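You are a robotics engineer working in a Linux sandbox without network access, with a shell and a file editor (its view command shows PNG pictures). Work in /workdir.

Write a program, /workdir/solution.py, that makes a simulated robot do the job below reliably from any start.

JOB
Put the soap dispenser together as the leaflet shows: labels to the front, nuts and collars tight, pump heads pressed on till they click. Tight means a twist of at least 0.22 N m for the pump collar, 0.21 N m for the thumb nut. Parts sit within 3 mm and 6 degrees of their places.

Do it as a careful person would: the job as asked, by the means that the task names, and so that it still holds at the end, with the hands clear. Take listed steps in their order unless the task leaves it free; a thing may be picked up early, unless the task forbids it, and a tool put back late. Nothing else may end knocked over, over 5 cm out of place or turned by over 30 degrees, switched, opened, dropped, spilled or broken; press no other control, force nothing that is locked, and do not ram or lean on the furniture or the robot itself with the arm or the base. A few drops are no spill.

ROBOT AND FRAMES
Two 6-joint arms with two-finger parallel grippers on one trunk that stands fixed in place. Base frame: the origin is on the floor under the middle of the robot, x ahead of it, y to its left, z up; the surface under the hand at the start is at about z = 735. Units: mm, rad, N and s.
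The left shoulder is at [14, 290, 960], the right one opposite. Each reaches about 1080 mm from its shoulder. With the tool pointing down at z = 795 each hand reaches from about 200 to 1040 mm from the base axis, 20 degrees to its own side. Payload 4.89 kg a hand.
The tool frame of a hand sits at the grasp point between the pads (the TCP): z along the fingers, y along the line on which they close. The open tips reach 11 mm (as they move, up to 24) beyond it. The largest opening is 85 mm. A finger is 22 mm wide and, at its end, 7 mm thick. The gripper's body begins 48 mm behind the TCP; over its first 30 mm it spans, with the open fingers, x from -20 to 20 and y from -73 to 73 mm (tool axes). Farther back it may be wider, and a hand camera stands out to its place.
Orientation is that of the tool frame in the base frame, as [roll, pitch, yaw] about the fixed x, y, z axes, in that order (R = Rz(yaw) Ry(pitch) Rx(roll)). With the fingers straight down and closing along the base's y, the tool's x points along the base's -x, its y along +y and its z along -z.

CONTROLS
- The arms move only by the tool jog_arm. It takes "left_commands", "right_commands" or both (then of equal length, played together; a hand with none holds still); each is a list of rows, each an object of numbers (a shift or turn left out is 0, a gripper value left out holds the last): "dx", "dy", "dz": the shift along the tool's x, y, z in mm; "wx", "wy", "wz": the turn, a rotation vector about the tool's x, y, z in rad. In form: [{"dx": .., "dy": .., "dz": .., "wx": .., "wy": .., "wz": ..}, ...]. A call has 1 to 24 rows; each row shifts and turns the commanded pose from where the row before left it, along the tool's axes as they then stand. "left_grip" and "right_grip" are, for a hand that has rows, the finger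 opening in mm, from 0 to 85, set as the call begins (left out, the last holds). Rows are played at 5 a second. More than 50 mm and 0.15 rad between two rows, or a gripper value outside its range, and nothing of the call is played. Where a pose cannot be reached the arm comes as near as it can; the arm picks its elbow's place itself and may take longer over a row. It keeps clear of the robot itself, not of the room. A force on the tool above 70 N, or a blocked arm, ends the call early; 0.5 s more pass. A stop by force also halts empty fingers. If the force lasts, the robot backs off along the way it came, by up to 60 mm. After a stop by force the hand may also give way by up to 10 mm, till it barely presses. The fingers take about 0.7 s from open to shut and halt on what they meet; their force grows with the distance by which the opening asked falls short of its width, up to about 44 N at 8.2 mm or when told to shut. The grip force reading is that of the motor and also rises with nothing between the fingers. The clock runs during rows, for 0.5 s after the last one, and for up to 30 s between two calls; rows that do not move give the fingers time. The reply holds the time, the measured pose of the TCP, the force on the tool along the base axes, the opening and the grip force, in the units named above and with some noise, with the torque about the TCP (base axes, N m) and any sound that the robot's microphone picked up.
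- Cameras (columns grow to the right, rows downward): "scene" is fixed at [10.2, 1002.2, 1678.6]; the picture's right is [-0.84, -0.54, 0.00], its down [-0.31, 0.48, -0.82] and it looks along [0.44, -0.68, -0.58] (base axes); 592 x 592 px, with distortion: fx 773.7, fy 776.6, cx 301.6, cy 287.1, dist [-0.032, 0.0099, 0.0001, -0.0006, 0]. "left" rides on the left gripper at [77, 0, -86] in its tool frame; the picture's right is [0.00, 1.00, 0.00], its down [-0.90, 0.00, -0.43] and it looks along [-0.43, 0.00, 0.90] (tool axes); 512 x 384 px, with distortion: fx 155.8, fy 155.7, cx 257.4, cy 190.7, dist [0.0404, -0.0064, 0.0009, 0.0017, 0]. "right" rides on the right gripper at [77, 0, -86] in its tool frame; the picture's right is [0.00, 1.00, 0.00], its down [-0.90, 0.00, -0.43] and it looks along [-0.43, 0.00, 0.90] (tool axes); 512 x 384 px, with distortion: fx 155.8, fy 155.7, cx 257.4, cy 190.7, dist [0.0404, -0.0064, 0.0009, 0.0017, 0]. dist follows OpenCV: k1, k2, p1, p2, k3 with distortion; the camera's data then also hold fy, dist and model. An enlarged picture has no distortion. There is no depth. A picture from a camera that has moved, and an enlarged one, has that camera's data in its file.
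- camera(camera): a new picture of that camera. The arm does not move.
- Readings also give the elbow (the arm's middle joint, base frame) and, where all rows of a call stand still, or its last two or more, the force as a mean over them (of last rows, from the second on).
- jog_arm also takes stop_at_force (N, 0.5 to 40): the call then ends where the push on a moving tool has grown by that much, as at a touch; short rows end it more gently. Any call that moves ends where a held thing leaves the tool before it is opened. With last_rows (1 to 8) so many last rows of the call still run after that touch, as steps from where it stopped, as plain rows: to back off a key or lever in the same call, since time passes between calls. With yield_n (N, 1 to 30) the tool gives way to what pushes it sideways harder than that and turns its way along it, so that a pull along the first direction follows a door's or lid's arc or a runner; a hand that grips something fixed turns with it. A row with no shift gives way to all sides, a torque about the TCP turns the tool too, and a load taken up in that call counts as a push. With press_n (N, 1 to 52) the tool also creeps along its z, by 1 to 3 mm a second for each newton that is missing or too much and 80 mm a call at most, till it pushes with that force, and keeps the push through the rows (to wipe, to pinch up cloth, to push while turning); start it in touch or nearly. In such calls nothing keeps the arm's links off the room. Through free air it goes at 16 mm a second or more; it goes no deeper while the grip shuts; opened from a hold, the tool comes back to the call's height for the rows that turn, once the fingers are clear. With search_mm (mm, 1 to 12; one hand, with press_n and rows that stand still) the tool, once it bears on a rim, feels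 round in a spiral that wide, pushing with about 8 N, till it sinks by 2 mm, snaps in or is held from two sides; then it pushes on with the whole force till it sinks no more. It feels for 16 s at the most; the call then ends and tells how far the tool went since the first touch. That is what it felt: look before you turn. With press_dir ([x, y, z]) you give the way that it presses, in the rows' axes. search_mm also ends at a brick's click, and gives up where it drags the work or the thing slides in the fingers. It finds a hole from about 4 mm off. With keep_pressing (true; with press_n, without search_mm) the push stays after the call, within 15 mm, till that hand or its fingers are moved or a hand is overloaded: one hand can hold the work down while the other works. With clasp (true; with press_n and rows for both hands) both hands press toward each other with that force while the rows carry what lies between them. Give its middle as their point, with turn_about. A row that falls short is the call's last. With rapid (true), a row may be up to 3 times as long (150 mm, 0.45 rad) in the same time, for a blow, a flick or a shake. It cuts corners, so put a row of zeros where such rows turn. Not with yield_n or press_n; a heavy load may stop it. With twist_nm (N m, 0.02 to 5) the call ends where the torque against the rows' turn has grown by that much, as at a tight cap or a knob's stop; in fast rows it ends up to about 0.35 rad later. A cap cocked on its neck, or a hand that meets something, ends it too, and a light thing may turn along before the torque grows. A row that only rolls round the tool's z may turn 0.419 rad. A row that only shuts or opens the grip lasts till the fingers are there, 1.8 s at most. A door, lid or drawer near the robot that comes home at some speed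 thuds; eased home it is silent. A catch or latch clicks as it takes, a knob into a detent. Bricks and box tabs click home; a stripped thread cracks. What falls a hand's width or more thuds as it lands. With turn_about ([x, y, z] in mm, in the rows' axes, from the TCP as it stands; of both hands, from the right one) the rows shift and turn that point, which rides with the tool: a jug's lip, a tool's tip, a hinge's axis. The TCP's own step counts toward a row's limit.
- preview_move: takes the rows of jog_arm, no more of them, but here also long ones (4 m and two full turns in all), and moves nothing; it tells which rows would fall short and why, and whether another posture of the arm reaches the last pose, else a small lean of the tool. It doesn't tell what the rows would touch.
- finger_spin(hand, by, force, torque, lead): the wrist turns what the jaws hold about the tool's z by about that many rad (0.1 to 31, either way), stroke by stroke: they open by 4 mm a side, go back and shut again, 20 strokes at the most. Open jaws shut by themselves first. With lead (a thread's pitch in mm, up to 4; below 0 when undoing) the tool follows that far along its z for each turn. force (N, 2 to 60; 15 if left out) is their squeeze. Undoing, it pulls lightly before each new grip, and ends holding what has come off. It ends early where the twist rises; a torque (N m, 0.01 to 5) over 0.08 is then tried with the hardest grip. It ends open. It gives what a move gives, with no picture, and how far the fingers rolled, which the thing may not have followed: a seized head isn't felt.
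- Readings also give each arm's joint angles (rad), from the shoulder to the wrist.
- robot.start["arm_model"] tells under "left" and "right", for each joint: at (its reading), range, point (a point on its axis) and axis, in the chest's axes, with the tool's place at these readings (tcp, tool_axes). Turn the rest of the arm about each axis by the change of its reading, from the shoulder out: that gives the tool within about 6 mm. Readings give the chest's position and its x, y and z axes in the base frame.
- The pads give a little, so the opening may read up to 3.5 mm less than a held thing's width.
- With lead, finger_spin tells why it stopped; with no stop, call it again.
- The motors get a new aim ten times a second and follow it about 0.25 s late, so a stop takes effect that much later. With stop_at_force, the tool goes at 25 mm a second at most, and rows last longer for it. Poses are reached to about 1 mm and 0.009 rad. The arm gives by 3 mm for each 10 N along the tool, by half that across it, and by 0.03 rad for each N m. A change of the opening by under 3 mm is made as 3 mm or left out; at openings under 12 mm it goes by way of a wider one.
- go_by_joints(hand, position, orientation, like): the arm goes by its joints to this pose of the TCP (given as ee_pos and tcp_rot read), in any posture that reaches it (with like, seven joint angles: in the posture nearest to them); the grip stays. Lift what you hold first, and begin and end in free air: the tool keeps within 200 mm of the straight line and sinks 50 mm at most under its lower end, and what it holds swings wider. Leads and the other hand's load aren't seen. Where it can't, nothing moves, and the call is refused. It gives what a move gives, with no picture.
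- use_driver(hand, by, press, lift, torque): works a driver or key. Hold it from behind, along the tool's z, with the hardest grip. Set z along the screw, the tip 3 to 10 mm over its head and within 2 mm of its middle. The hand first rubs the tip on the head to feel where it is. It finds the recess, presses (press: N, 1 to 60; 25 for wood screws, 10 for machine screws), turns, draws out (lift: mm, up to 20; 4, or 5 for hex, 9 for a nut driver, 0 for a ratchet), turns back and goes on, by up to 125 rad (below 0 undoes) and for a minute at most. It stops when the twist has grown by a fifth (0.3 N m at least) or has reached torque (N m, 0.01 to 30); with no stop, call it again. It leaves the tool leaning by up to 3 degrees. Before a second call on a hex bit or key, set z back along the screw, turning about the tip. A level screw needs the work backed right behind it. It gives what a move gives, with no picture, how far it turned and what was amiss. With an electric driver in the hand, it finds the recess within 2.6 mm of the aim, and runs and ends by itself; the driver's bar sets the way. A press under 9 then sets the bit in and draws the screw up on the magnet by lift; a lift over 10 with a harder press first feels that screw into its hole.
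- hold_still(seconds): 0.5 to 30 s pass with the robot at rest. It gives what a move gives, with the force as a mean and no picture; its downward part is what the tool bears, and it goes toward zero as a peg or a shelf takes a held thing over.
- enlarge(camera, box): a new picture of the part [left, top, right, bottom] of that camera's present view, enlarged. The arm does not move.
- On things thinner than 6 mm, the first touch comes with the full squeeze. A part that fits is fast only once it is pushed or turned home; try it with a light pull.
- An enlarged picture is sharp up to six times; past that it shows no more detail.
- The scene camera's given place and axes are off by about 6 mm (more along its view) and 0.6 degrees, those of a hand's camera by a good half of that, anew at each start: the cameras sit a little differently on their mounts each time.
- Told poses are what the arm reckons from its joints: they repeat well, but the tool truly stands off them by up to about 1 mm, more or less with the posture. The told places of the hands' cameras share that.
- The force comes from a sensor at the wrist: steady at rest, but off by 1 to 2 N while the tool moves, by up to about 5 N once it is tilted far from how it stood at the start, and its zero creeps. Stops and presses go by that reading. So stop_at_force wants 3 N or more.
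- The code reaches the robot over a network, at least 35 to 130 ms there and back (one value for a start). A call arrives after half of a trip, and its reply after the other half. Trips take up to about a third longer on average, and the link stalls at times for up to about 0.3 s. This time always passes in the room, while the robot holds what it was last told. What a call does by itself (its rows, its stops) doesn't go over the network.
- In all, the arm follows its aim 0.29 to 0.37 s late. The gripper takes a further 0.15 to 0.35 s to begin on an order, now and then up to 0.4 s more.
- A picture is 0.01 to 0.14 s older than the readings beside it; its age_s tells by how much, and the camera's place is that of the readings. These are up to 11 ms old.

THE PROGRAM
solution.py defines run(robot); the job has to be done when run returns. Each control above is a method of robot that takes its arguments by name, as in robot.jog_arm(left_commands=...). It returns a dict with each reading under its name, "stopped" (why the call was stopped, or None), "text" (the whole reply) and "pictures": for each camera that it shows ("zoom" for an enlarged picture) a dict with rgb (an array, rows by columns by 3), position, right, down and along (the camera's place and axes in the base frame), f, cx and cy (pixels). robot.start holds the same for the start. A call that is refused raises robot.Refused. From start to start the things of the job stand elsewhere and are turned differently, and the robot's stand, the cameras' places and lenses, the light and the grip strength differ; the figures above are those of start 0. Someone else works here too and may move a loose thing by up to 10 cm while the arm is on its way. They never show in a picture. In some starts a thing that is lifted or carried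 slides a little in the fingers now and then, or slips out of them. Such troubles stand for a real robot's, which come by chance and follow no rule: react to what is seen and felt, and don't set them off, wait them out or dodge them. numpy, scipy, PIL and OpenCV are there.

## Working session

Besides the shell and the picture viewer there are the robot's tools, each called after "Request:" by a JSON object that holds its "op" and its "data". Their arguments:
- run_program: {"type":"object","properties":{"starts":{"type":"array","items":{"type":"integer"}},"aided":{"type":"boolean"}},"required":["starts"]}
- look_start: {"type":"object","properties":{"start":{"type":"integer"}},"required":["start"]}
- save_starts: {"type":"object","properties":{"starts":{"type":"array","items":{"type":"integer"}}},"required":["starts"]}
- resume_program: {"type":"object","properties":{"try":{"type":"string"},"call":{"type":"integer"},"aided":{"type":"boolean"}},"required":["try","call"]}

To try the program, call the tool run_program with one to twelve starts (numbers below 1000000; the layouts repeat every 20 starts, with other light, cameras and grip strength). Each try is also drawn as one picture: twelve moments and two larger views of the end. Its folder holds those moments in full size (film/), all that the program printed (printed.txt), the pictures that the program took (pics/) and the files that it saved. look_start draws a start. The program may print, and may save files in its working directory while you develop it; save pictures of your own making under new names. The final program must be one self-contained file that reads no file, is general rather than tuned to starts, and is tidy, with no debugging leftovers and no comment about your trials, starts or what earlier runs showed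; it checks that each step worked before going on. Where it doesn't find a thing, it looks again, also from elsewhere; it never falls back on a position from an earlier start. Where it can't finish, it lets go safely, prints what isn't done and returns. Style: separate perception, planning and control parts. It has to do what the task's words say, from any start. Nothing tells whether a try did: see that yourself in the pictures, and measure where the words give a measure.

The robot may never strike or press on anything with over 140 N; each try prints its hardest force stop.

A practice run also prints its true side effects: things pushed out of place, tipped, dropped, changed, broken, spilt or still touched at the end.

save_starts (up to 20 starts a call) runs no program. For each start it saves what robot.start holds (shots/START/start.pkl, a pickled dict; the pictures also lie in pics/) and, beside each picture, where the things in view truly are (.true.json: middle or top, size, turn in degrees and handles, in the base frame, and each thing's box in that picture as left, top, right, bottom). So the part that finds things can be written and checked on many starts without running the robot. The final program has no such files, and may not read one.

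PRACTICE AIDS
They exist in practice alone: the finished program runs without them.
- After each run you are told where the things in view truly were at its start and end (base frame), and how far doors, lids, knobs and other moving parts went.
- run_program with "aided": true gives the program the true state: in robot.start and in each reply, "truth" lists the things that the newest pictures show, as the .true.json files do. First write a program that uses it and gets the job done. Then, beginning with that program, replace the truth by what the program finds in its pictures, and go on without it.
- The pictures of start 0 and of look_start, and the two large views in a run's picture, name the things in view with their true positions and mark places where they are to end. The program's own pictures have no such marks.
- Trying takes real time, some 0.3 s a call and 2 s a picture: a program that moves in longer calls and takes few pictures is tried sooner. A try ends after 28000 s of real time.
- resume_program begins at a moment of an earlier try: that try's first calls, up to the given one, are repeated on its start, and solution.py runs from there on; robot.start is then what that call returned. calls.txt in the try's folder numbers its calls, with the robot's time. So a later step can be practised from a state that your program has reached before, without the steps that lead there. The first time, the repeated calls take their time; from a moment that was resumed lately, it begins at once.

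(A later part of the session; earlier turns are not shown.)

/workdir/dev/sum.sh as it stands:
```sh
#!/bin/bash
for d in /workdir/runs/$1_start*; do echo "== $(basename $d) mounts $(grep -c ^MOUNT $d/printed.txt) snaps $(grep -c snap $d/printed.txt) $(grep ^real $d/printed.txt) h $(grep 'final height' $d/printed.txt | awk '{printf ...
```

View /workdir/viz/a.png

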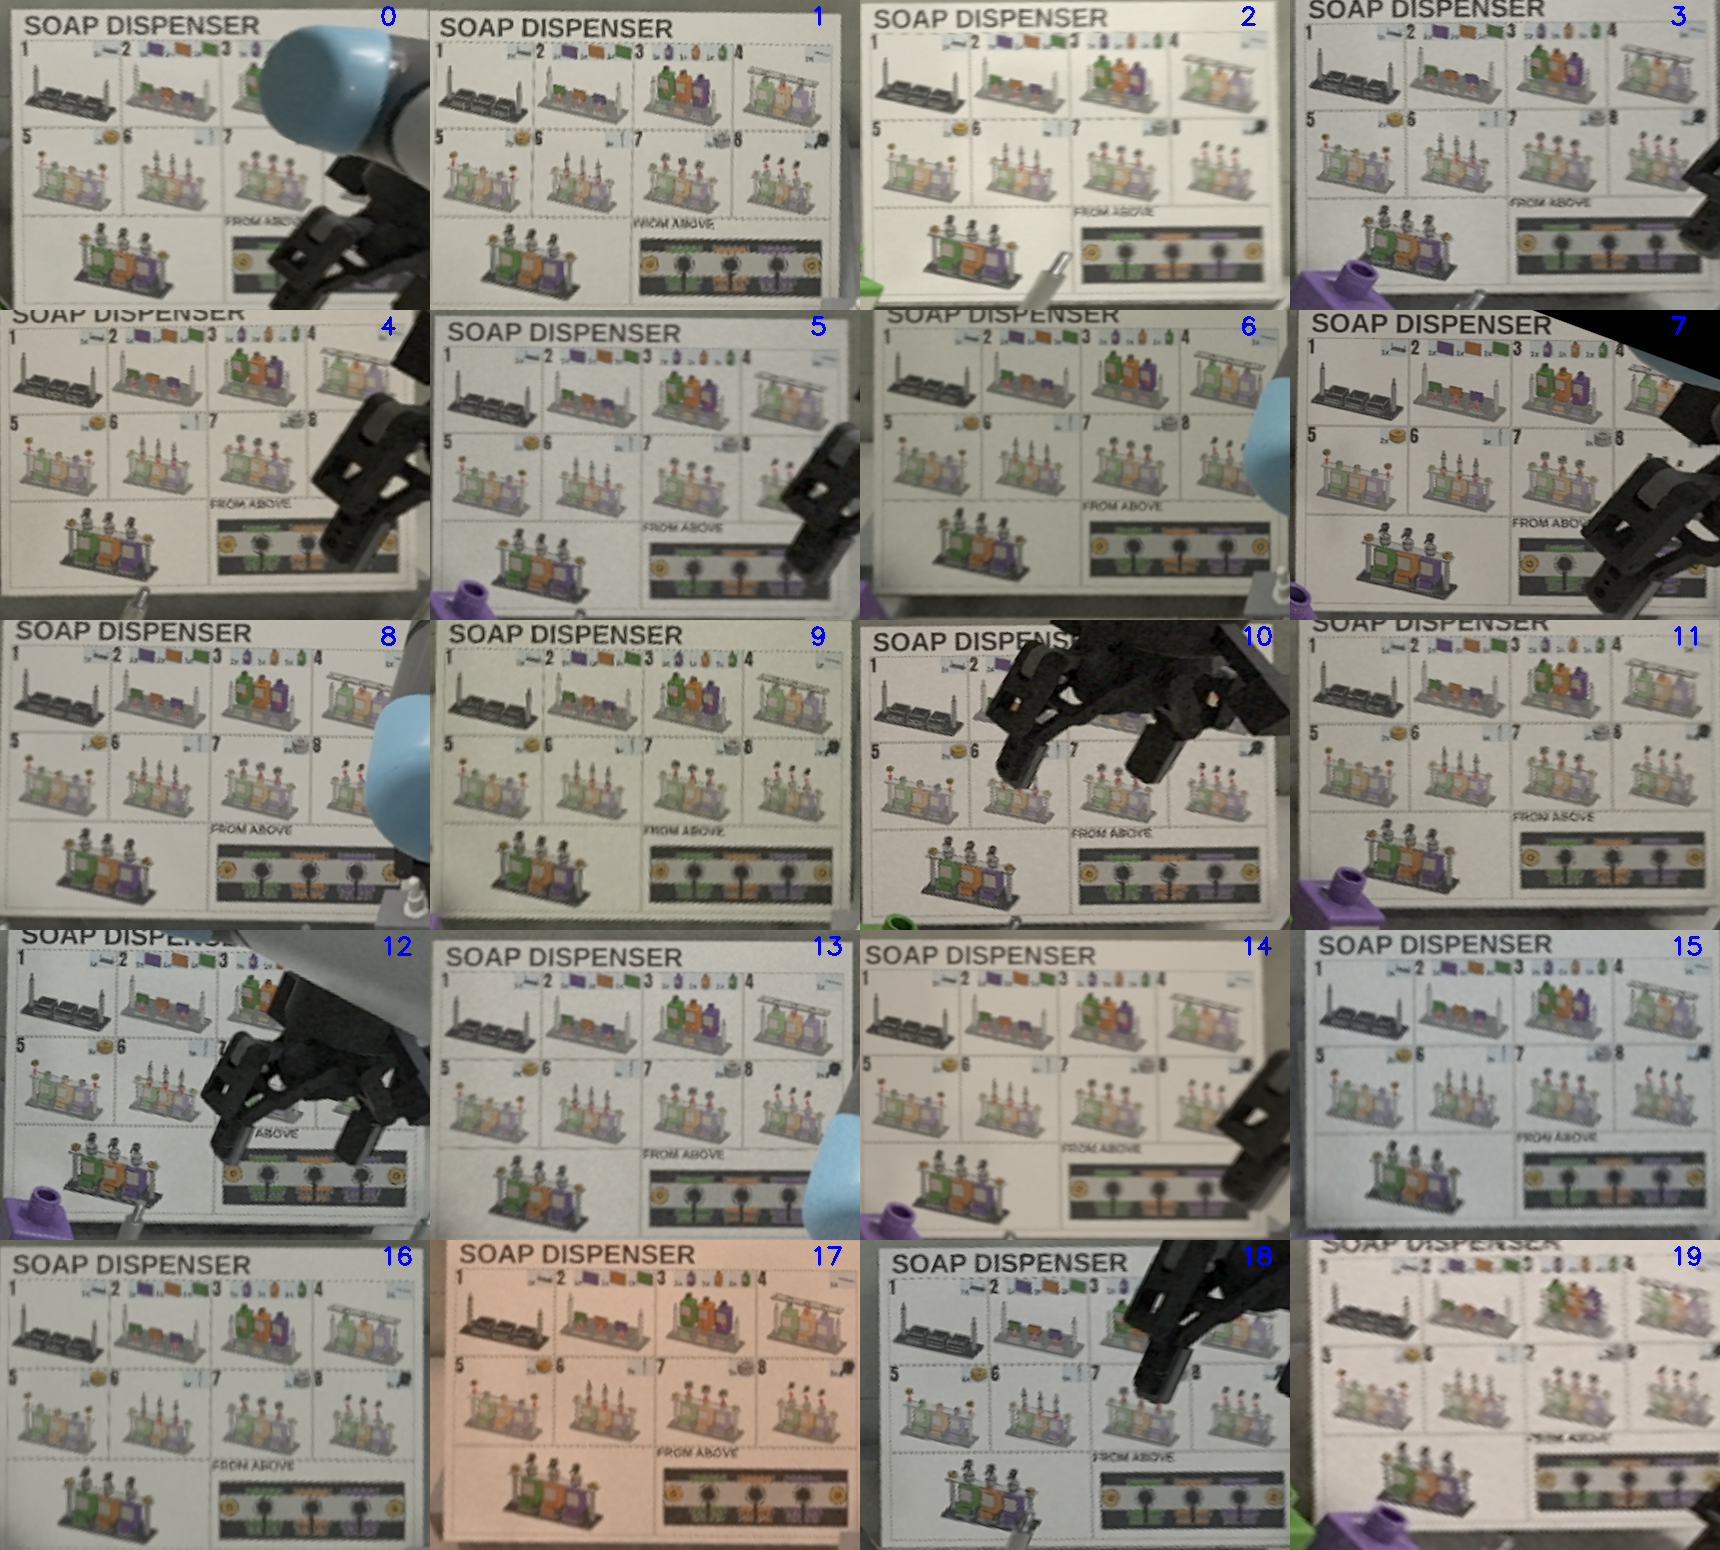

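Request:
{"op": "run_program", "data": {"starts": [120,121,122,125,111,112,113,116,117,118,119,134], "aided": true}}

```text
start 120: the program ran to its end; ended at 1227 s after 697 calls; force stops 0; side effects: none; picture: runs/018_start120/film.png
truly, at the start (base frame, mm): dispenser stand middle [658.0, -78.0, 816.0], turned -90.0 degrees; green dispenser bottle middle [712.0, 221.0, 813.0], turned -94.0 degrees; dip pump middle [699.0, -302.0, 828.0], turned -90.0 degrees; green name tag middle [520.0, -453.0, 764.0], turned -90.0 degrees; orange dispenser bottle middle [574.0, 428.0, 762.0], turned 161.0 degrees; dip pump middle [700.0, -377.0, 828.0], turned -90.0 degrees; orange name tag middle [519.0, -303.0, 764.0], turned -90.0 degrees; purple dispenser bottle middle [661.0, 424.0, 762.0], turned 2.0 degrees; dip pump middle [700.0, -452.0, 828.0], turned -90.0 degrees; purple name tag middle [520.0, -378.0, 764.0], turned -90.0 degrees; lock bar middle [518.0, -78.0, 759.0], turned -90.0 degrees; pump collar middle [602.0, 220.0, 757.0], turned -90.0 degrees; pump head middle [599.0, -303.0, 758.0], turned -90.0 degrees; pump collar middle [602.0, 305.0, 757.0], turned -90.0 degrees; pump head middle [599.0, -378.0, 758.0], turned -90.0 degrees; pump collar middle [602.0, 135.0, 757.0], turned -90.0 degrees
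truly, at the end (base frame, mm): dispenser stand middle [658.0, -77.0, 816.0], turned -90.0 degrees; green dispenser bottle middle [664.0, 1.0, 825.0], turned -90.0 degrees; dip pump middle [663.0, 1.0, 851.0], turned -69.0 degrees; green name tag middle [625.0, 0.0, 776.0], turned -90.0 degrees; orange dispenser bottle middle [664.0, -77.0, 825.0], turned -90.0 degrees; dip pump middle [665.0, -78.0, 851.0], turned -61.0 degrees; orange name tag middle [625.0, -78.0, 776.0], turned -90.0 degrees; purple dispenser bottle middle [664.0, -155.0, 825.0], turned -90.0 degrees; dip pump middle [665.0, -155.0, 851.0], turned -62.0 degrees; purple name tag middle [626.0, -156.0, 776.0], turned -90.0 degrees; lock bar middle [663.0, -78.0, 867.0], turned -90.0 degrees; pump collar middle [664.0, -77.0, 888.0], turned -126.0 degrees; pump head middle [648.0, 1.0, 927.0], turned -90.0 degrees; pump collar middle [664.0, -155.0, 888.0], turned -141.0 degrees; pump head middle [649.0, -78.0, 927.0], turned -89.0 degrees; pump collar middle [664.0, 1.0, 888.0], turned -127.0 degrees
..............................................................................................................................................................................................................................................................................................................................................................................................................................................................................................................................................................................................................................................................................................................................................................................................................................................................................................................................................................................................................................................................................................................................................................................................................................................................................................................................................................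.....................................................................................................................................................................................................................................................................................................................................................................................................................................................................................................................................................................................................................................................................................................................................................................................................................................................................................................................................................................................................................................................................................................................................................................................................................................

start 121: the program ran to its end; ended at 1820 s after 773 calls; force stops 0; side effects: none; picture: runs/018_start121/film.png
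truly, at the start (base frame, mm): dispenser stand middle [750.0, 28.0, 816.0], turned 92.0 degrees; green dispenser bottle middle [623.0, 511.0, 762.0], turned -63.0 degrees; dip pump middle [840.0, -207.0, 828.0], turned -90.0 degrees; green name tag middle [660.0, -357.0, 764.0], turned -90.0 degrees; orange dispenser bottle middle [861.0, 339.0, 813.0], turned -128.0 degrees; dip pump middle [840.0, -282.0, 828.0], turned -90.0 degrees; orange name tag middle [660.0, -207.0, 764.0], turned -90.0 degrees; purple dispenser bottle middle [515.0, 310.0, 762.0], turned -176.0 degrees; dip pump middle [840.0, -357.0, 828.0], turned -90.0 degrees; purple name tag middle [660.0, -282.0, 764.0], turned -90.0 degrees; lock bar middle [660.0, 18.0, 759.0], turned -90.0 degrees; pump collar middle [745.0, 316.0, 757.0], turned -90.0 degrees; pump head middle [740.0, -207.0, 758.0], turned -90.0 degrees; pump collar middle [745.0, 401.0, 757.0], turned -90.0 degrees; pump head middle [740.0, -282.0, 758.0], turned -90.0 degrees; pump collar middle [745.0, 231.0, 757.0], turned -90.0 degrees
truly, at the end (base frame, mm): dispenser stand middle [750.0, 29.0, 816.0], turned 92.0 degrees; green dispenser bottle middle [747.0, -50.0, 825.0], turned 91.0 degrees; dip pump middle [747.0, -50.0, 851.0], turned -77.0 degrees; green name tag middle [785.0, -48.0, 776.0], turned 92.0 degrees; orange dispenser bottle middle [745.0, 29.0, 825.0], turned 91.0 degrees; dip pump middle [745.0, 28.0, 851.0], turned -80.0 degrees; orange name tag middle [784.0, 29.0, 776.0], turned 91.0 degrees; purple dispenser bottle middle [742.0, 106.0, 825.0], turned 90.0 degrees; dip pump middle [743.0, 106.0, 851.0], turned -89.0 degrees; purple name tag middle [780.0, 108.0, 776.0], turned 92.0 degrees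; lock bar middle [745.0, 29.0, 867.0], turned -88.0 degrees; pump collar middle [745.0, 29.0, 888.0], turned -112.0 degrees; pump head middle [815.0, -73.0, 758.0], turned 11.0 degrees; pump collar middle [742.0, 106.0, 888.0], turned -156.0 degrees; pump head middle [760.0, 29.0, 927.0], turned 92.0 degrees; pump collar middle [747.0, -50.0, 888.0], turned 174.0 degrees
.........................................................................................................................................................................................................................................................................................................................................................................................................................................................................................................................................................................................................................................................................................................................................................................................................................................................................................................................................................................................................................................................................................................................................................................................................................................................................................................................................................................................................................................................................................................................................................................................................................................................................................................................................................................................................................................................................................................................................................................................................................................................................................................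..........................................................................................................................................................................................................................................................................................................................................................................................................................................................................................

start 122: the program ran to its end; ended at 1148 s after 721 calls; force stops 0; side effects: none; picture: runs/018_start122/film.png
truly, at the start (base frame, mm): dispenser stand middle [675.0, 18.0, 816.0], turned -85.0 degrees; green dispenser bottle middle [683.0, 318.0, 813.0], turned -85.0 degrees; dip pump middle [736.0, -202.0, 828.0], turned -85.0 degrees; green name tag middle [570.0, -368.0, 764.0], turned -85.0 degrees; orange dispenser bottle middle [657.0, 418.0, 813.0], turned 150.0 degrees; dip pump middle [743.0, -277.0, 828.0], turned -85.0 degrees; orange name tag middle [556.0, -218.0, 764.0], turned -85.0 degrees; purple dispenser bottle middle [503.0, 515.0, 762.0], turned -168.0 degrees; dip pump middle [749.0, -351.0, 828.0], turned -85.0 degrees; purple name tag middle [563.0, -293.0, 764.0], turned -85.0 degrees; lock bar middle [536.0, 6.0, 759.0], turned -85.0 degrees; pump collar middle [593.0, 310.0, 757.0], turned -85.0 degrees; pump head middle [636.0, -211.0, 758.0], turned -85.0 degrees; pump collar middle [585.0, 395.0, 757.0], turned -85.0 degrees; pump head middle [642.0, -286.0, 758.0], turned -85.0 degrees; pump collar middle [618.0, 213.0, 757.0], turned 70.0 degrees
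truly, at the end (base frame, mm): dispenser stand middle [675.0, 18.0, 816.0], turned -85.0 degrees; green dispenser bottle middle [673.0, 96.0, 825.0], turned -85.0 degrees; dip pump middle [674.0, 96.0, 851.0], turned -56.0 degrees; green name tag middle [635.0, 92.0, 776.0], turned -85.0 degrees; orange dispenser bottle middle [680.0, 19.0, 825.0], turned -86.0 degrees; dip pump middle [681.0, 19.0, 851.0], turned -69.0 degrees; orange name tag middle [642.0, 15.0, 776.0], turned -85.0 degrees; purple dispenser bottle middle [688.0, -58.0, 825.0], turned -85.0 degrees; dip pump middle [688.0, -59.0, 851.0], turned -58.0 degrees; purple name tag middle [650.0, -63.0, 776.0], turned -85.0 degrees; lock bar middle [680.0, 19.0, 867.0], turned -85.0 degrees; pump collar middle [680.0, 19.0, 888.0], turned -119.0 degrees; pump head middle [658.0, 94.0, 928.0], turned -85.0 degrees; pump collar middle [688.0, -58.0, 888.0], turned -147.0 degrees; pump head middle [665.0, 18.0, 927.0], turned -85.0 degrees; pump collar middle [673.0, 96.0, 888.0], turned 38.0 degrees
......................................................................................................................................................................................................................................................................................................................................................................................................................................................................................................................................................................................................................................................................................................................................................................................................................................................................................................................................................................................................................................................................................................................................................................................................................................................................................................................................................................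.............................................................................................................................................................................................................................................................................................................................................................................................................................................................................................................................................................................................................................................................................................................................................................................................................................................................................................................................................................................................................................................................................................................................................................................................................................

start 125: the program ran to its end; ended at 394 s after 103 calls; force stops 0; side effects: none; picture: runs/018_start125/film.png
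truly, at the start (base frame, mm): dispenser stand middle [691.0, -14.0, 816.0], turned -90.0 degrees; green dispenser bottle middle [699.0, 280.0, 813.0], turned -15.0 degrees; dip pump middle [732.0, -239.0, 828.0], turned -90.0 degrees; green name tag middle [553.0, -390.0, 764.0], turned -90.0 degrees; orange dispenser bottle middle [738.0, 356.0, 813.0], turned 2.0 degrees; dip pump middle [733.0, -314.0, 828.0], turned -90.0 degrees; orange name tag middle [552.0, -240.0, 764.0], turned -90.0 degrees; purple dispenser bottle middle [725.0, 199.0, 813.0], turned -90.0 degrees; dip pump middle [733.0, -389.0, 828.0], turned -90.0 degrees; purple name tag middle [553.0, -315.0, 764.0], turned -90.0 degrees; lock bar middle [551.0, -15.0, 759.0], turned -90.0 degrees; pump collar middle [634.0, 284.0, 757.0], turned -90.0 degrees; pump head middle [632.0, -239.0, 758.0], turned -90.0 degrees; pump collar middle [648.0, 381.0, 757.0], turned -5.0 degrees; pump head middle [632.0, -314.0, 758.0], turned -90.0 degrees; pump collar middle [654.0, 188.0, 757.0], turned 134.0 degrees
truly, at the end (base frame, mm): dispenser stand middle [691.0, -14.0, 816.0], turned -90.0 degrees; green dispenser bottle middle [699.0, 280.0, 813.0], turned -15.0 degrees; dip pump middle [732.0, -239.0, 828.0], turned -90.0 degrees; green name tag middle [553.0, -390.0, 764.0], turned -90.0 degrees; orange dispenser bottle middle [738.0, 356.0, 813.0], turned 2.0 degrees; dip pump middle [733.0, -314.0, 828.0], turned -90.0 degrees; orange name tag middle [552.0, -240.0, 764.0], turned -90.0 degrees; purple dispenser bottle middle [725.0, 199.0, 813.0], turned -90.0 degrees; dip pump middle [733.0, -389.0, 828.0], turned -90.0 degrees; purple name tag middle [553.0, -315.0, 764.0], turned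 -90.0 degrees; lock bar middle [551.0, -15.0, 759.0], turned -90.0 degrees; pump collar middle [634.0, 284.0, 757.0], turned -90.0 degrees; pump head middle [632.0, -239.0, 758.0], turned -90.0 degrees; pump collar middle [648.0, 381.0, 757.0], turned -5.0 degrees; pump head middle [632.0, -314.0, 758.0], turned -90.0 degrees; pump collar middle [654.0, 188.0, 757.0], turned 134.0 degrees
.......................................................................................................................................................................................................................................................................................................................................................................................................................................................................................................................................................................................................................................................................................................................................................................................................................................................................................................................................................................................................................................................................................................................................................................................................................................................................................................................................................................................................................................................................................................................................................................................................................................................................................................................................................................................................................................................................................................................................................................................................................................................................................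............................................................................................................................................................................................................................................................................................................................................................................................................................................................................................................

start 111: the program ran to its end; ended at 1254 s after 722 calls; force stops 0; side effects: none; picture: runs/018_start111/film.png
truly, at the start (base frame, mm): dispenser stand middle [685.0, 20.0, 816.0], turned -81.0 degrees; green dispenser bottle middle [750.0, 311.0, 813.0], turned -90.0 degrees; dip pump middle [751.0, -212.0, 828.0], turned -90.0 degrees; green name tag middle [570.0, -360.0, 764.0], turned -90.0 degrees; orange dispenser bottle middle [893.0, 351.0, 762.0], turned 67.0 degrees; dip pump middle [750.0, -287.0, 828.0], turned -90.0 degrees; orange name tag middle [571.0, -210.0, 764.0], turned -90.0 degrees; purple dispenser bottle middle [749.0, 226.0, 813.0], turned -90.0 degrees; dip pump middle [750.0, -362.0, 828.0], turned -90.0 degrees; purple name tag middle [570.0, -285.0, 764.0], turned -90.0 degrees; lock bar middle [572.0, 15.0, 759.0], turned -90.0 degrees; pump collar middle [660.0, 312.0, 757.0], turned -90.0 degrees; pump head middle [650.0, -211.0, 758.0], turned -90.0 degrees; pump collar middle [660.0, 397.0, 757.0], turned -90.0 degrees; pump head middle [659.0, -279.0, 758.0], turned 157.0 degrees; pump collar middle [659.0, 227.0, 757.0], turned -90.0 degrees
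truly, at the end (base frame, mm): dispenser stand middle [685.0, 20.0, 816.0], turned -81.0 degrees; green dispenser bottle middle [679.0, 97.0, 825.0], turned -82.0 degrees; dip pump middle [678.0, 97.0, 851.0], turned -71.0 degrees; green name tag middle [640.0, 91.0, 776.0], turned -81.0 degrees; orange dispenser bottle middle [691.0, 21.0, 825.0], turned -82.0 degrees; dip pump middle [690.0, 20.0, 851.0], turned -77.0 degrees; orange name tag middle [652.0, 14.0, 776.0], turned -80.0 degrees; purple dispenser bottle middle [703.0, -57.0, 825.0], turned -81.0 degrees; dip pump middle [703.0, -57.0, 851.0], turned -63.0 degrees; purple name tag middle [665.0, -63.0, 776.0], turned -81.0 degrees; lock bar middle [691.0, 21.0, 867.0], turned -81.0 degrees; pump collar middle [691.0, 21.0, 888.0], turned -120.0 degrees; pump head middle [663.0, 95.0, 927.0], turned -81.0 degrees; pump collar middle [703.0, -57.0, 888.0], turned -149.0 degrees; pump head middle [675.0, 18.0, 927.0], turned -80.0 degrees; pump collar middle [679.0, 97.0, 888.0], turned -119.0 degrees
....................................................................................................................................................................................................................................................................................................................................................................................................................................................................................................................................................................................................................................................................................................................................................................................................................................................................................................................................................................................................................................................................................................................................................................................................................................................................................................................................................................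...............................................................................................................................................................................................................................................................................................................................................................................................................................................................................................................................................................................................................................................................................................................................................................................................................................................................................................................................................................................................................................................................................................................................................................................................................................

start 112: the program ran to its end; ended at 1266 s after 793 calls; force stops 0; side effects: none; picture: runs/018_start112/film.png
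truly, at the start (base frame, mm): dispenser stand middle [660.0, 16.0, 816.0], turned -91.0 degrees; green dispenser bottle middle [701.0, 313.0, 813.0], turned -91.0 degrees; dip pump middle [695.0, -210.0, 828.0], turned -91.0 degrees; green name tag middle [512.0, -356.0, 764.0], turned -91.0 degrees; orange dispenser bottle middle [832.0, 358.0, 762.0], turned 153.0 degrees; dip pump middle [693.0, -285.0, 828.0], turned -91.0 degrees; orange name tag middle [515.0, -207.0, 764.0], turned -91.0 degrees; purple dispenser bottle middle [684.0, 228.0, 813.0], turned -15.0 degrees; dip pump middle [692.0, -360.0, 828.0], turned -91.0 degrees; purple name tag middle [513.0, -281.0, 764.0], turned -91.0 degrees; lock bar middle [520.0, 18.0, 759.0], turned -91.0 degrees; pump collar middle [611.0, 315.0, 757.0], turned -91.0 degrees; pump head middle [594.0, -208.0, 758.0], turned -91.0 degrees; pump collar middle [613.0, 400.0, 757.0], turned -91.0 degrees; pump head middle [593.0, -283.0, 758.0], turned -91.0 degrees; pump collar middle [609.0, 230.0, 757.0], turned -91.0 degrees
truly, at the end (base frame, mm): dispenser stand middle [660.0, 16.0, 816.0], turned -91.0 degrees; green dispenser bottle middle [667.0, 93.0, 825.0], turned -92.0 degrees; dip pump middle [667.0, 93.0, 851.0], turned -76.0 degrees; green name tag middle [628.0, 95.0, 776.0], turned -92.0 degrees; orange dispenser bottle middle [665.0, 16.0, 825.0], turned -92.0 degrees; dip pump middle [665.0, 16.0, 851.0], turned -64.0 degrees; orange name tag middle [626.0, 16.0, 776.0], turned -91.0 degrees; purple dispenser bottle middle [664.0, -62.0, 825.0], turned -91.0 degrees; dip pump middle [664.0, -62.0, 851.0], turned -59.0 degrees; purple name tag middle [625.0, -61.0, 776.0], turned -91.0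 degrees; lock bar middle [665.0, 15.0, 867.0], turned -92.0 degrees; pump collar middle [665.0, 16.0, 888.0], turned -116.0 degrees; pump head middle [651.0, 95.0, 927.0], turned -95.0 degrees; pump collar middle [664.0, -62.0, 888.0], turned -160.0 degrees; pump head middle [649.0, 16.0, 927.0], turned -92.0 degrees; pump collar middle [667.0, 93.0, 888.0], turned -114.0 degrees
................................................................................................................................................................................................................................................................................................................................................................................................................................................................................................................................................................................................................................................................................................................................................................................................................................................................................................................................................................................................................................................................................................................................................................................................................................................................................................................................................................................................................................................................................................................................................................................................................................................................................................................................................................................................................................................................................................................................................................................................................................................................................................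...................................................................................................................................................................................................................................................................................................................................................................................................................................................................................................

start 113: the program ran to its end; ended at 1332 s after 782 calls; force stops 0; side effects: none; picture: runs/018_start113/film.png
truly, at the start (base frame, mm): dispenser stand middle [702.0, 16.0, 816.0], turned 87.0 degrees; green dispenser bottle middle [721.0, 298.0, 813.0], turned -62.0 degrees; dip pump middle [762.0, -215.0, 828.0], turned -88.0 degrees; green name tag middle [586.0, -371.0, 764.0], turned -88.0 degrees; orange dispenser bottle middle [737.0, 392.0, 813.0], turned -88.0 degrees; dip pump middle [764.0, -290.0, 828.0], turned -88.0 degrees; orange name tag middle [582.0, -221.0, 764.0], turned -88.0 degrees; purple dispenser bottle middle [743.0, 222.0, 813.0], turned -88.0 degrees; dip pump middle [766.0, -365.0, 828.0], turned -88.0 degrees; purple name tag middle [584.0, -296.0, 764.0], turned -88.0 degrees; lock bar middle [575.0, 4.0, 759.0], turned -88.0 degrees; pump collar middle [650.0, 305.0, 757.0], turned -88.0 degrees; pump head middle [661.0, -218.0, 758.0], turned -88.0 degrees; pump collar middle [647.0, 389.0, 757.0], turned -88.0 degrees; pump head middle [663.0, -293.0, 758.0], turned -88.0 degrees; pump collar middle [653.0, 220.0, 757.0], turned -88.0 degrees
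truly, at the end (base frame, mm): dispenser stand middle [702.0, 16.0, 816.0], turned 87.0 degrees; green dispenser bottle middle [693.0, -62.0, 825.0], turned 86.0 degrees; dip pump middle [694.0, -61.0, 851.0], turned -87.0 degrees; green name tag middle [732.0, -64.0, 776.0], turned 87.0 degrees; orange dispenser bottle middle [697.0, 16.0, 825.0], turned 87.0 degrees; dip pump middle [697.0, 16.0, 851.0], turned -50.0 degrees; orange name tag middle [735.0, 15.0, 776.0], turned 87.0 degrees; purple dispenser bottle middle [701.0, 94.0, 825.0], turned 87.0 degrees; dip pump middle [701.0, 94.0, 851.0], turned -54.0 degrees; purple name tag middle [739.0, 92.0, 776.0], turned 88.0 degrees; lock bar middle [696.0, 16.0, 867.0], turned -93.0 degrees; pump collar middle [697.0, 16.0, 888.0], turned -113.0 degrees; pump head middle [709.0, -62.0, 927.0], turned 87.0 degrees; pump collar middle [701.0, 94.0, 888.0], turned -158.0 degrees; pump head middle [712.0, 15.0, 927.0], turned 88.0 degrees; pump collar middle [693.0, -62.0, 888.0], turned -130.0 degrees
............................................................................................................................................................................................................................................................................................................................................................................................................................................................................................................................................................................................................................................................................................................................................................................................................................................................................................................................................................................................................................................................................................................................................................................................................................................................................................................................................................................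.......................................................................................................................................................................................................................................................................................................................................................................................................................................................................................................................................................................................................................................................................................................................................................................................................................................................................................................................................................................................................................................................................................................................................................................................................................

start 116: the program ran to its end; ended at 1136 s after 665 calls; force stops 0; side effects: none; picture: runs/018_start116/film.png
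truly, at the start (base frame, mm): dispenser stand middle [730.0, 21.0, 816.0], turned -85.0 degrees; green dispenser bottle middle [772.0, 334.0, 813.0], turned -52.0 degrees; dip pump middle [790.0, -199.0, 828.0], turned -85.0 degrees; green name tag middle [623.0, -364.0, 764.0], turned -85.0 degrees; orange dispenser bottle middle [761.0, 431.0, 813.0], turned 127.0 degrees; dip pump middle [796.0, -274.0, 828.0], turned -85.0 degrees; orange name tag middle [610.0, -215.0, 764.0], turned -85.0 degrees; purple dispenser bottle middle [747.0, 237.0, 813.0], turned -85.0 degrees; dip pump middle [803.0, -349.0, 828.0], turned -85.0 degrees; purple name tag middle [617.0, -290.0, 764.0], turned -85.0 degrees; lock bar middle [591.0, 9.0, 759.0], turned -85.0 degrees; pump collar middle [649.0, 313.0, 757.0], turned -85.0 degrees; pump head middle [701.0, -201.0, 758.0], turned 34.0 degrees; pump collar middle [647.0, 419.0, 757.0], turned -134.0 degrees; pump head middle [696.0, -283.0, 758.0], turned -85.0 degrees; pump collar middle [657.0, 229.0, 757.0], turned -85.0 degrees
truly, at the end (base frame, mm): dispenser stand middle [730.0, 21.0, 816.0], turned -85.0 degrees; green dispenser bottle middle [729.0, 99.0, 825.0], turned -85.0 degrees; green name tag middle [691.0, 96.0, 776.0], turned -85.0 degrees; orange dispenser bottle middle [736.0, 22.0, 825.0], turned -86.0 degrees; dip pump middle [736.0, 22.0, 851.0], turned -71.0 degrees; orange name tag middle [697.0, 19.0, 776.0], turned -84.0 degrees; purple dispenser bottle middle [743.0, -56.0, 825.0], turned -86.0 degrees; dip pump middle [743.0, -56.0, 851.0], turned -56.0 degrees; purple name tag middle [704.0, -59.0, 776.0], turned -85.0 degrees; lock bar middle [735.0, 22.0, 867.0], turned -85.0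 degrees; pump collar middle [736.0, 22.0, 888.0], turned -119.0 degrees; pump head middle [714.0, 98.0, 927.0], turned -85.0 degrees; pump collar middle [743.0, -56.0, 888.0], turned 164.0 degrees; pump head middle [720.0, 21.0, 927.0], turned -86.0 degrees; pump collar middle [729.0, 99.0, 888.0], turned -132.0 degrees; pump head middle [728.0, -58.0, 927.0], turned -85.0 degrees
...............................................................................................................................................................................................................................................................................................................................................................................................................................................................................................................................................................................................................................................................................................................................................................................................................................................................................................................................................................................................................................................................................................................................................................................................................................................................................................................................................................................................................................................................................................................................................................................................................................................................................................................................................................................................................................................................................................................................................................................................................................................................................................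....................................................................................................................................................................................................................................................................................................................................................................................................................................................................................................

start 117: the program ran to its end; ended at 1144 s after 683 calls; force stops 0; side effects: none; picture: runs/018_start117/film.png
truly, at the start (base frame, mm): dispenser stand middle [680.0, 3.0, 816.0], turned -91.0 degrees; green dispenser bottle middle [512.0, 425.0, 813.0], turned -94.0 degrees; dip pump middle [715.0, -223.0, 828.0], turned -91.0 degrees; green name tag middle [531.0, -369.0, 764.0], turned -91.0 degrees; orange dispenser bottle middle [749.0, 377.0, 813.0], turned 162.0 degrees; dip pump middle [713.0, -298.0, 828.0], turned -91.0 degrees; orange name tag middle [535.0, -219.0, 764.0], turned -91.0 degrees; purple dispenser bottle middle [746.0, 295.0, 813.0], turned 16.0 degrees; dip pump middle [711.0, -373.0, 828.0], turned -91.0 degrees; purple name tag middle [533.0, -294.0, 764.0], turned -91.0 degrees; lock bar middle [540.0, 6.0, 759.0], turned -91.0 degrees; pump collar middle [632.0, 302.0, 757.0], turned -91.0 degrees; pump head middle [614.0, -221.0, 758.0], turned -91.0 degrees; pump collar middle [634.0, 387.0, 757.0], turned -91.0 degrees; pump head middle [613.0, -296.0, 758.0], turned -91.0 degrees; pump collar middle [625.0, 233.0, 757.0], turned -4.0 degrees
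truly, at the end (base frame, mm): dispenser stand middle [681.0, 3.0, 816.0], turned -91.0 degrees; green dispenser bottle middle [688.0, 81.0, 825.0], turned -92.0 degrees; dip pump middle [688.0, 81.0, 851.0], turned -62.0 degrees; green name tag middle [649.0, 82.0, 776.0], turned -91.0 degrees; orange dispenser bottle middle [686.0, 4.0, 825.0], turned -91.0 degrees; dip pump middle [686.0, 4.0, 851.0], turned -86.0 degrees; orange name tag middle [647.0, 4.0, 776.0], turned -91.0 degrees; purple dispenser bottle middle [683.0, -75.0, 825.0], turned -92.0 degrees; dip pump middle [683.0, -74.0, 851.0], turned -77.0 degrees; purple name tag middle [645.0, -74.0, 776.0], turned -91.0 degrees; lock bar middle [686.0, 4.0, 867.0], turned -91.0 degrees; pump collar middle [686.0, 4.0, 888.0], turned -121.0 degrees; pump head middle [673.0, 81.0, 927.0], turned -91.0 degrees; pump collar middle [683.0, -75.0, 888.0], turned -159.0 degrees; pump head middle [670.0, 4.0, 927.0], turned -91.0 degrees; pump collar middle [688.0, 81.0, 888.0], turned -11.0 degrees
............................................................................................................................................................................................................................................................................................................................................................................................................................................................................................................................................................................................................................................................................................................................................................................................................................................................................................................................................................................................................................................................................................................................................................................................................................................................................................................................................................................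.......................................................................................................................................................................................................................................................................................................................................................................................................................................................................................................................................................................................................................................................................................................................................................................................................................................................................................................................................................................................................................................................................................................................................................................................................................

start 118: the program ran to its end; ended at 1633 s after 735 calls; force stops 0; side effects: none; picture: runs/018_start118/film.png
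truly, at the start (base frame, mm): dispenser stand middle [724.0, -81.0, 816.0], turned -92.0 degrees; green dispenser bottle middle [548.0, 445.0, 762.0], turned -102.0 degrees; dip pump middle [758.0, -307.0, 828.0], turned -92.0 degrees; green name tag middle [574.0, -452.0, 764.0], turned -92.0 degrees; orange dispenser bottle middle [799.0, 237.0, 813.0], turned -95.0 degrees; dip pump middle [756.0, -382.0, 828.0], turned -92.0 degrees; orange name tag middle [578.0, -302.0, 764.0], turned -92.0 degrees; purple dispenser bottle middle [746.0, 317.0, 813.0], turned -98.0 degrees; dip pump middle [754.0, -457.0, 828.0], turned -92.0 degrees; purple name tag middle [576.0, -377.0, 764.0], turned -92.0 degrees; lock bar middle [584.0, -77.0, 759.0], turned -92.0 degrees; pump collar middle [677.0, 219.0, 757.0], turned -92.0 degrees; pump head middle [674.0, -327.0, 758.0], turned 67.0 degrees; pump collar middle [670.0, 290.0, 757.0], turned 15.0 degrees; pump head middle [655.0, -379.0, 758.0], turned -92.0 degrees; pump collar middle [684.0, 123.0, 757.0], turned 130.0 degrees
truly, at the end (base frame, mm): dispenser stand middle [724.0, -81.0, 816.0], turned -92.0 degrees; green dispenser bottle middle [731.0, -2.0, 825.0], turned -92.0 degrees; dip pump middle [731.0, -2.0, 851.0], turned -58.0 degrees; green name tag middle [693.0, -2.0, 776.0], turned -92.0 degrees; orange dispenser bottle middle [728.0, -80.0, 825.0], turned -91.0 degrees; dip pump middle [728.0, -80.0, 851.0], turned -76.0 degrees; orange name tag middle [691.0, -79.0, 776.0], turned -92.0 degrees; purple dispenser bottle middle [727.0, -158.0, 825.0], turned -92.0 degrees; dip pump middle [727.0, -159.0, 851.0], turned -63.0 degrees; purple name tag middle [689.0, -157.0, 776.0], turned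 -91.0 degrees; lock bar middle [730.0, -80.0, 867.0], turned -92.0 degrees; pump collar middle [727.0, -158.0, 888.0], turned -146.0 degrees; pump head middle [712.0, -158.0, 928.0], turned -91.0 degrees; pump collar middle [728.0, -80.0, 888.0], turned -22.0 degrees; pump head middle [716.0, -2.0, 927.0], turned -91.0 degrees; pump collar middle [731.0, -2.0, 888.0], turned 90.0 degrees
........................................................................................................................................................................................................................................................................................................................................................................................................................................................................................................................................................................................................................................................................................................................................................................................................................................................................................................................................................................................................................................................................................................................................................................................................................................................................................................................................................................................................................................................................................................................................................................................................................................................................................................................................................................................................................................................................................................................................................................................................................................................................................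...........................................................................................................................................................................................................................................................................................................................................................................................................................................................................................................

start 119: the program ran to its end; ended at 1205 s after 740 calls; force stops 0; side effects: none; picture: runs/018_start119/film.png
truly, at the start (base frame, mm): dispenser stand middle [764.0, 77.0, 816.0], turned -93.0 degrees; green dispenser bottle middle [844.0, 366.0, 813.0], turned 178.0 degrees; dip pump middle [792.0, -150.0, 828.0], turned -93.0 degrees; green name tag middle [605.0, -290.0, 764.0], turned -93.0 degrees; orange dispenser bottle middle [855.0, 456.0, 813.0], turned 176.0 degrees; dip pump middle [788.0, -225.0, 828.0], turned -93.0 degrees; orange name tag middle [613.0, -141.0, 764.0], turned -93.0 degrees; purple dispenser bottle middle [810.0, 288.0, 813.0], turned -93.0 degrees; dip pump middle [785.0, -300.0, 828.0], turned -93.0 degrees; purple name tag middle [609.0, -216.0, 764.0], turned -93.0 degrees; lock bar middle [624.0, 84.0, 759.0], turned -93.0 degrees; pump collar middle [707.0, 369.0, 757.0], turned 115.0 degrees; pump head middle [692.0, -145.0, 758.0], turned -93.0 degrees; pump collar middle [729.0, 462.0, 757.0], turned -93.0 degrees; pump head middle [688.0, -220.0, 758.0], turned -93.0 degrees; pump collar middle [704.0, 307.0, 757.0], turned 9.0 degrees
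truly, at the end (base frame, mm): dispenser stand middle [764.0, 77.0, 816.0], turned -93.0 degrees; green dispenser bottle middle [773.0, 154.0, 825.0], turned -3.0 degrees; dip pump middle [773.0, 154.0, 851.0], turned -77.0 degrees; green name tag middle [734.0, 156.0, 776.0], turned -92.0 degrees; orange dispenser bottle middle [769.0, 76.0, 825.0], turned -94.0 degrees; dip pump middle [769.0, 76.0, 851.0], turned -79.0 degrees; orange name tag middle [730.0, 79.0, 776.0], turned -93.0 degrees; purple dispenser bottle middle [765.0, -2.0, 825.0], turned -93.0 degrees; dip pump middle [765.0, -2.0, 851.0], turned -64.0 degrees; purple name tag middle [726.0, 0.0, 776.0], turned -93.0 degrees; lock bar middle [769.0, 76.0, 867.0], turned -93.0 degrees; pump collar middle [769.0, 76.0, 888.0], turned 90.0 degrees; pump head middle [758.0, 155.0, 927.0], turned -93.0 degrees; pump collar middle [765.0, -2.0, 888.0], turned -162.0 degrees; pump head middle [754.0, 77.0, 927.0], turned -93.0 degrees; pump collar middle [773.0, 154.0, 888.0], turned -90.0 degrees
........................................................................................................................................................................................................................................................................................................................................................................................................................................................................................................................................................................................................................................................................................................................................................................................................................................................................................................................................................................................................................................................................................................................................................................................................................................................................................................................................................................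...........................................................................................................................................................................................................................................................................................................................................................................................................................................................................................................................................................................................................................................................................................................................................................................................................................................................................................................................................................................................................................................................................................................................................................................................................................

start 134: the program ran to its end; ended at 1232 s after 707 calls; force stops 0; side effects: none; picture: runs/018_start134/film.png
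truly, at the start (base frame, mm): dispenser stand middle [792.0, 137.0, 816.0], turned -88.0 degrees; green dispenser bottle middle [597.0, 533.0, 813.0], turned -95.0 degrees; dip pump middle [838.0, -87.0, 828.0], turned -88.0 degrees; green name tag middle [663.0, -242.0, 764.0], turned -88.0 degrees; orange dispenser bottle middle [843.0, 530.0, 813.0], turned 25.0 degrees; dip pump middle [841.0, -162.0, 828.0], turned -88.0 degrees; orange name tag middle [659.0, -92.0, 764.0], turned -88.0 degrees; purple dispenser bottle middle [820.0, 351.0, 813.0], turned -88.0 degrees; dip pump middle [843.0, -237.0, 828.0], turned -88.0 degrees; purple name tag middle [661.0, -167.0, 764.0], turned -88.0 degrees; lock bar middle [652.0, 133.0, 759.0], turned -88.0 degrees; pump collar middle [728.0, 433.0, 757.0], turned -88.0 degrees; pump head middle [738.0, -90.0, 758.0], turned -88.0 degrees; pump collar middle [725.0, 518.0, 757.0], turned -88.0 degrees; pump head middle [740.0, -165.0, 758.0], turned -88.0 degrees; pump collar middle [739.0, 355.0, 757.0], turned -35.0 degrees
truly, at the end (base frame, mm): dispenser stand middle [791.0, 137.0, 816.0], turned -88.0 degrees; green dispenser bottle middle [795.0, 215.0, 825.0], turned -88.0 degrees; dip pump middle [795.0, 215.0, 851.0], turned -75.0 degrees; green name tag middle [756.0, 213.0, 776.0], turned -87.0 degrees; orange dispenser bottle middle [797.0, 137.0, 825.0], turned -88.0 degrees; dip pump middle [796.0, 137.0, 851.0], turned -74.0 degrees; orange name tag middle [758.0, 136.0, 776.0], turned -88.0 degrees; purple dispenser bottle middle [799.0, 59.0, 825.0], turned -89.0 degrees; dip pump middle [799.0, 59.0, 851.0], turned -55.0 degrees; purple name tag middle [761.0, 58.0, 776.0], turned -88.0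 degrees; lock bar middle [796.0, 137.0, 867.0], turned -88.0 degrees; pump collar middle [797.0, 137.0, 888.0], turned -123.0 degrees; pump head middle [779.0, 214.0, 927.0], turned -88.0 degrees; pump collar middle [799.0, 59.0, 888.0], turned -153.0 degrees; pump head middle [781.0, 136.0, 927.0], turned -88.0 degrees; pump collar middle [795.0, 215.0, 888.0], turned -84.0 degrees
.............................................................................................................................................................................................................................................................................................................................................................................................................................................................................................................................................................................................................................................................................................................................................................................................................................................................................................................................................................................................................................................................................................................................................................................................................................................................................................................................................................................................................................................................................................................................................................................................................................................................................................................................................................................................................................................................................................................................................................................................................................................................................................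......................................................................................................................................................................................................................................................................................................................................................................................................................................................................................................
```

```bash
cd /workdir && dev/sum.sh 018 170 14
```

```text
== 018_start111 mounts 18 snaps 3 real 2622 h 0.02 0.06 0.06 0.08 0.06  T 0.31 0.38 0.36 0.53 0.50 
== 018_start112 mounts 18 snaps 3 real 2751 h 0.00 0.02 0.00 0.07 0.00  T 0.41 0.30 0.40 0.49 0.46 
219:Trying again: the purple bottle slipped out of the fingers.
== 018_start113 mounts 19 snaps 3 real 2698 h 0.07 0.07 0.06 0.07 0.00  T 0.34 0.34 0.49 0.42 0.39 
391:    #360 t617 l n17  p[563.6, 344.8, 940.1] F[-0.3, -0.1, -0.4] Mz-0.02 w18.0 g0 STOP the held thing left the tool; the commanded pose i ['heard: thud']
392:Trying again: the thumb nut slipped out of the fingers.
== 018_start116 mounts 18 snaps 3 real 2467 h 0.07 0.07 0.00 0.07 0.00  T 0.35 0.32 0.47 0.49 0.44 
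== 018_start117 mounts 18 snaps 3 real 2525 h 0.07 0.02 0.07 0.08 0.06  T 0.35 0.39 0.44 0.48 0.44 
302:Trying again: the fingers didn't get hold of the thumb nut.
306:Trying again: the thumb nut isn't where it should be.
== 018_start118 mounts 19 snaps 2 real 3169 h 0.06 0.08 0.07 0.05 0.00  T 0.40 0.32 0.55 0.52 0.37 
499:Trying again: the pump collar isn't where it should be.
688:    #623 t1100 r n1 {'grip': 38.0} p[729.6, -79.8, 953.7] F[-0.2, -0.7, 0.9] Mz0.02 w38.0 g0  ['heard: thud']
691:Trying again: the pump head isn't where it should be.
847:Giving up: the pump head is nowhere to be seen.
== 018_start119 mounts 18 snaps 3 real 2495 h 0.01 0.03 0.00 0.05 0.00  T 0.36 0.33 0.41 0.34 0.41 
434:Trying again: the dip pump has moved.
483:Trying again: the dip pump isn't where it should be.
== 018_start120 mounts 18 snaps 3 real 2540 h 0.04 0.04 0.06 0.00 0.02  T 0.33 0.30 0.45 0.33 0.44 
== 018_start121 mounts 18 snaps 1 real 3291 h 0.02 0.06 0.07 0.06 0.00  T 0.33 0.31 0.46 0.49 0.45 
723:    #664 t1173 r n1 {'grip': 38.0} p[749.9, -50.4, 955.8] F[0.4, 1.1, 0.4] Mz0.01 w37.9 g0  ['heard: thud']
726:Trying again: the pump head isn't where it should be.
783:    #714 t1278 r n22  p[750.7, -63.3, 1008.7] F[0.0, 0.6, 0.1] Mz0.00 w15.6 g0 STOP the held thing left the tool; the commanded pose i ['heard: thud']
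784:Trying again: the pump head slipped out of the fingers.
793:Trying again: there is no room to take the pump head.
911:Giving up: the pump head doesn't go on.
== 018_start122 mounts 18 snaps 3 real 2616 h 0.07 0.06 0.06 0.06 0.06  T 0.35 0.36 0.51 0.51 0.42 
== 018_start125 mounts 0 snaps 0 real 648 h  T 
107:Giving up: the thumb nut is nowhere to be seen.
== 018_start134 mounts 18 snaps 3 real 2464 h 0.05 0.05 0.01 0.00 0.04  T 0.35 0.33 0.43 0.44 0.38 
387:Trying again: the dip pump has moved.
```

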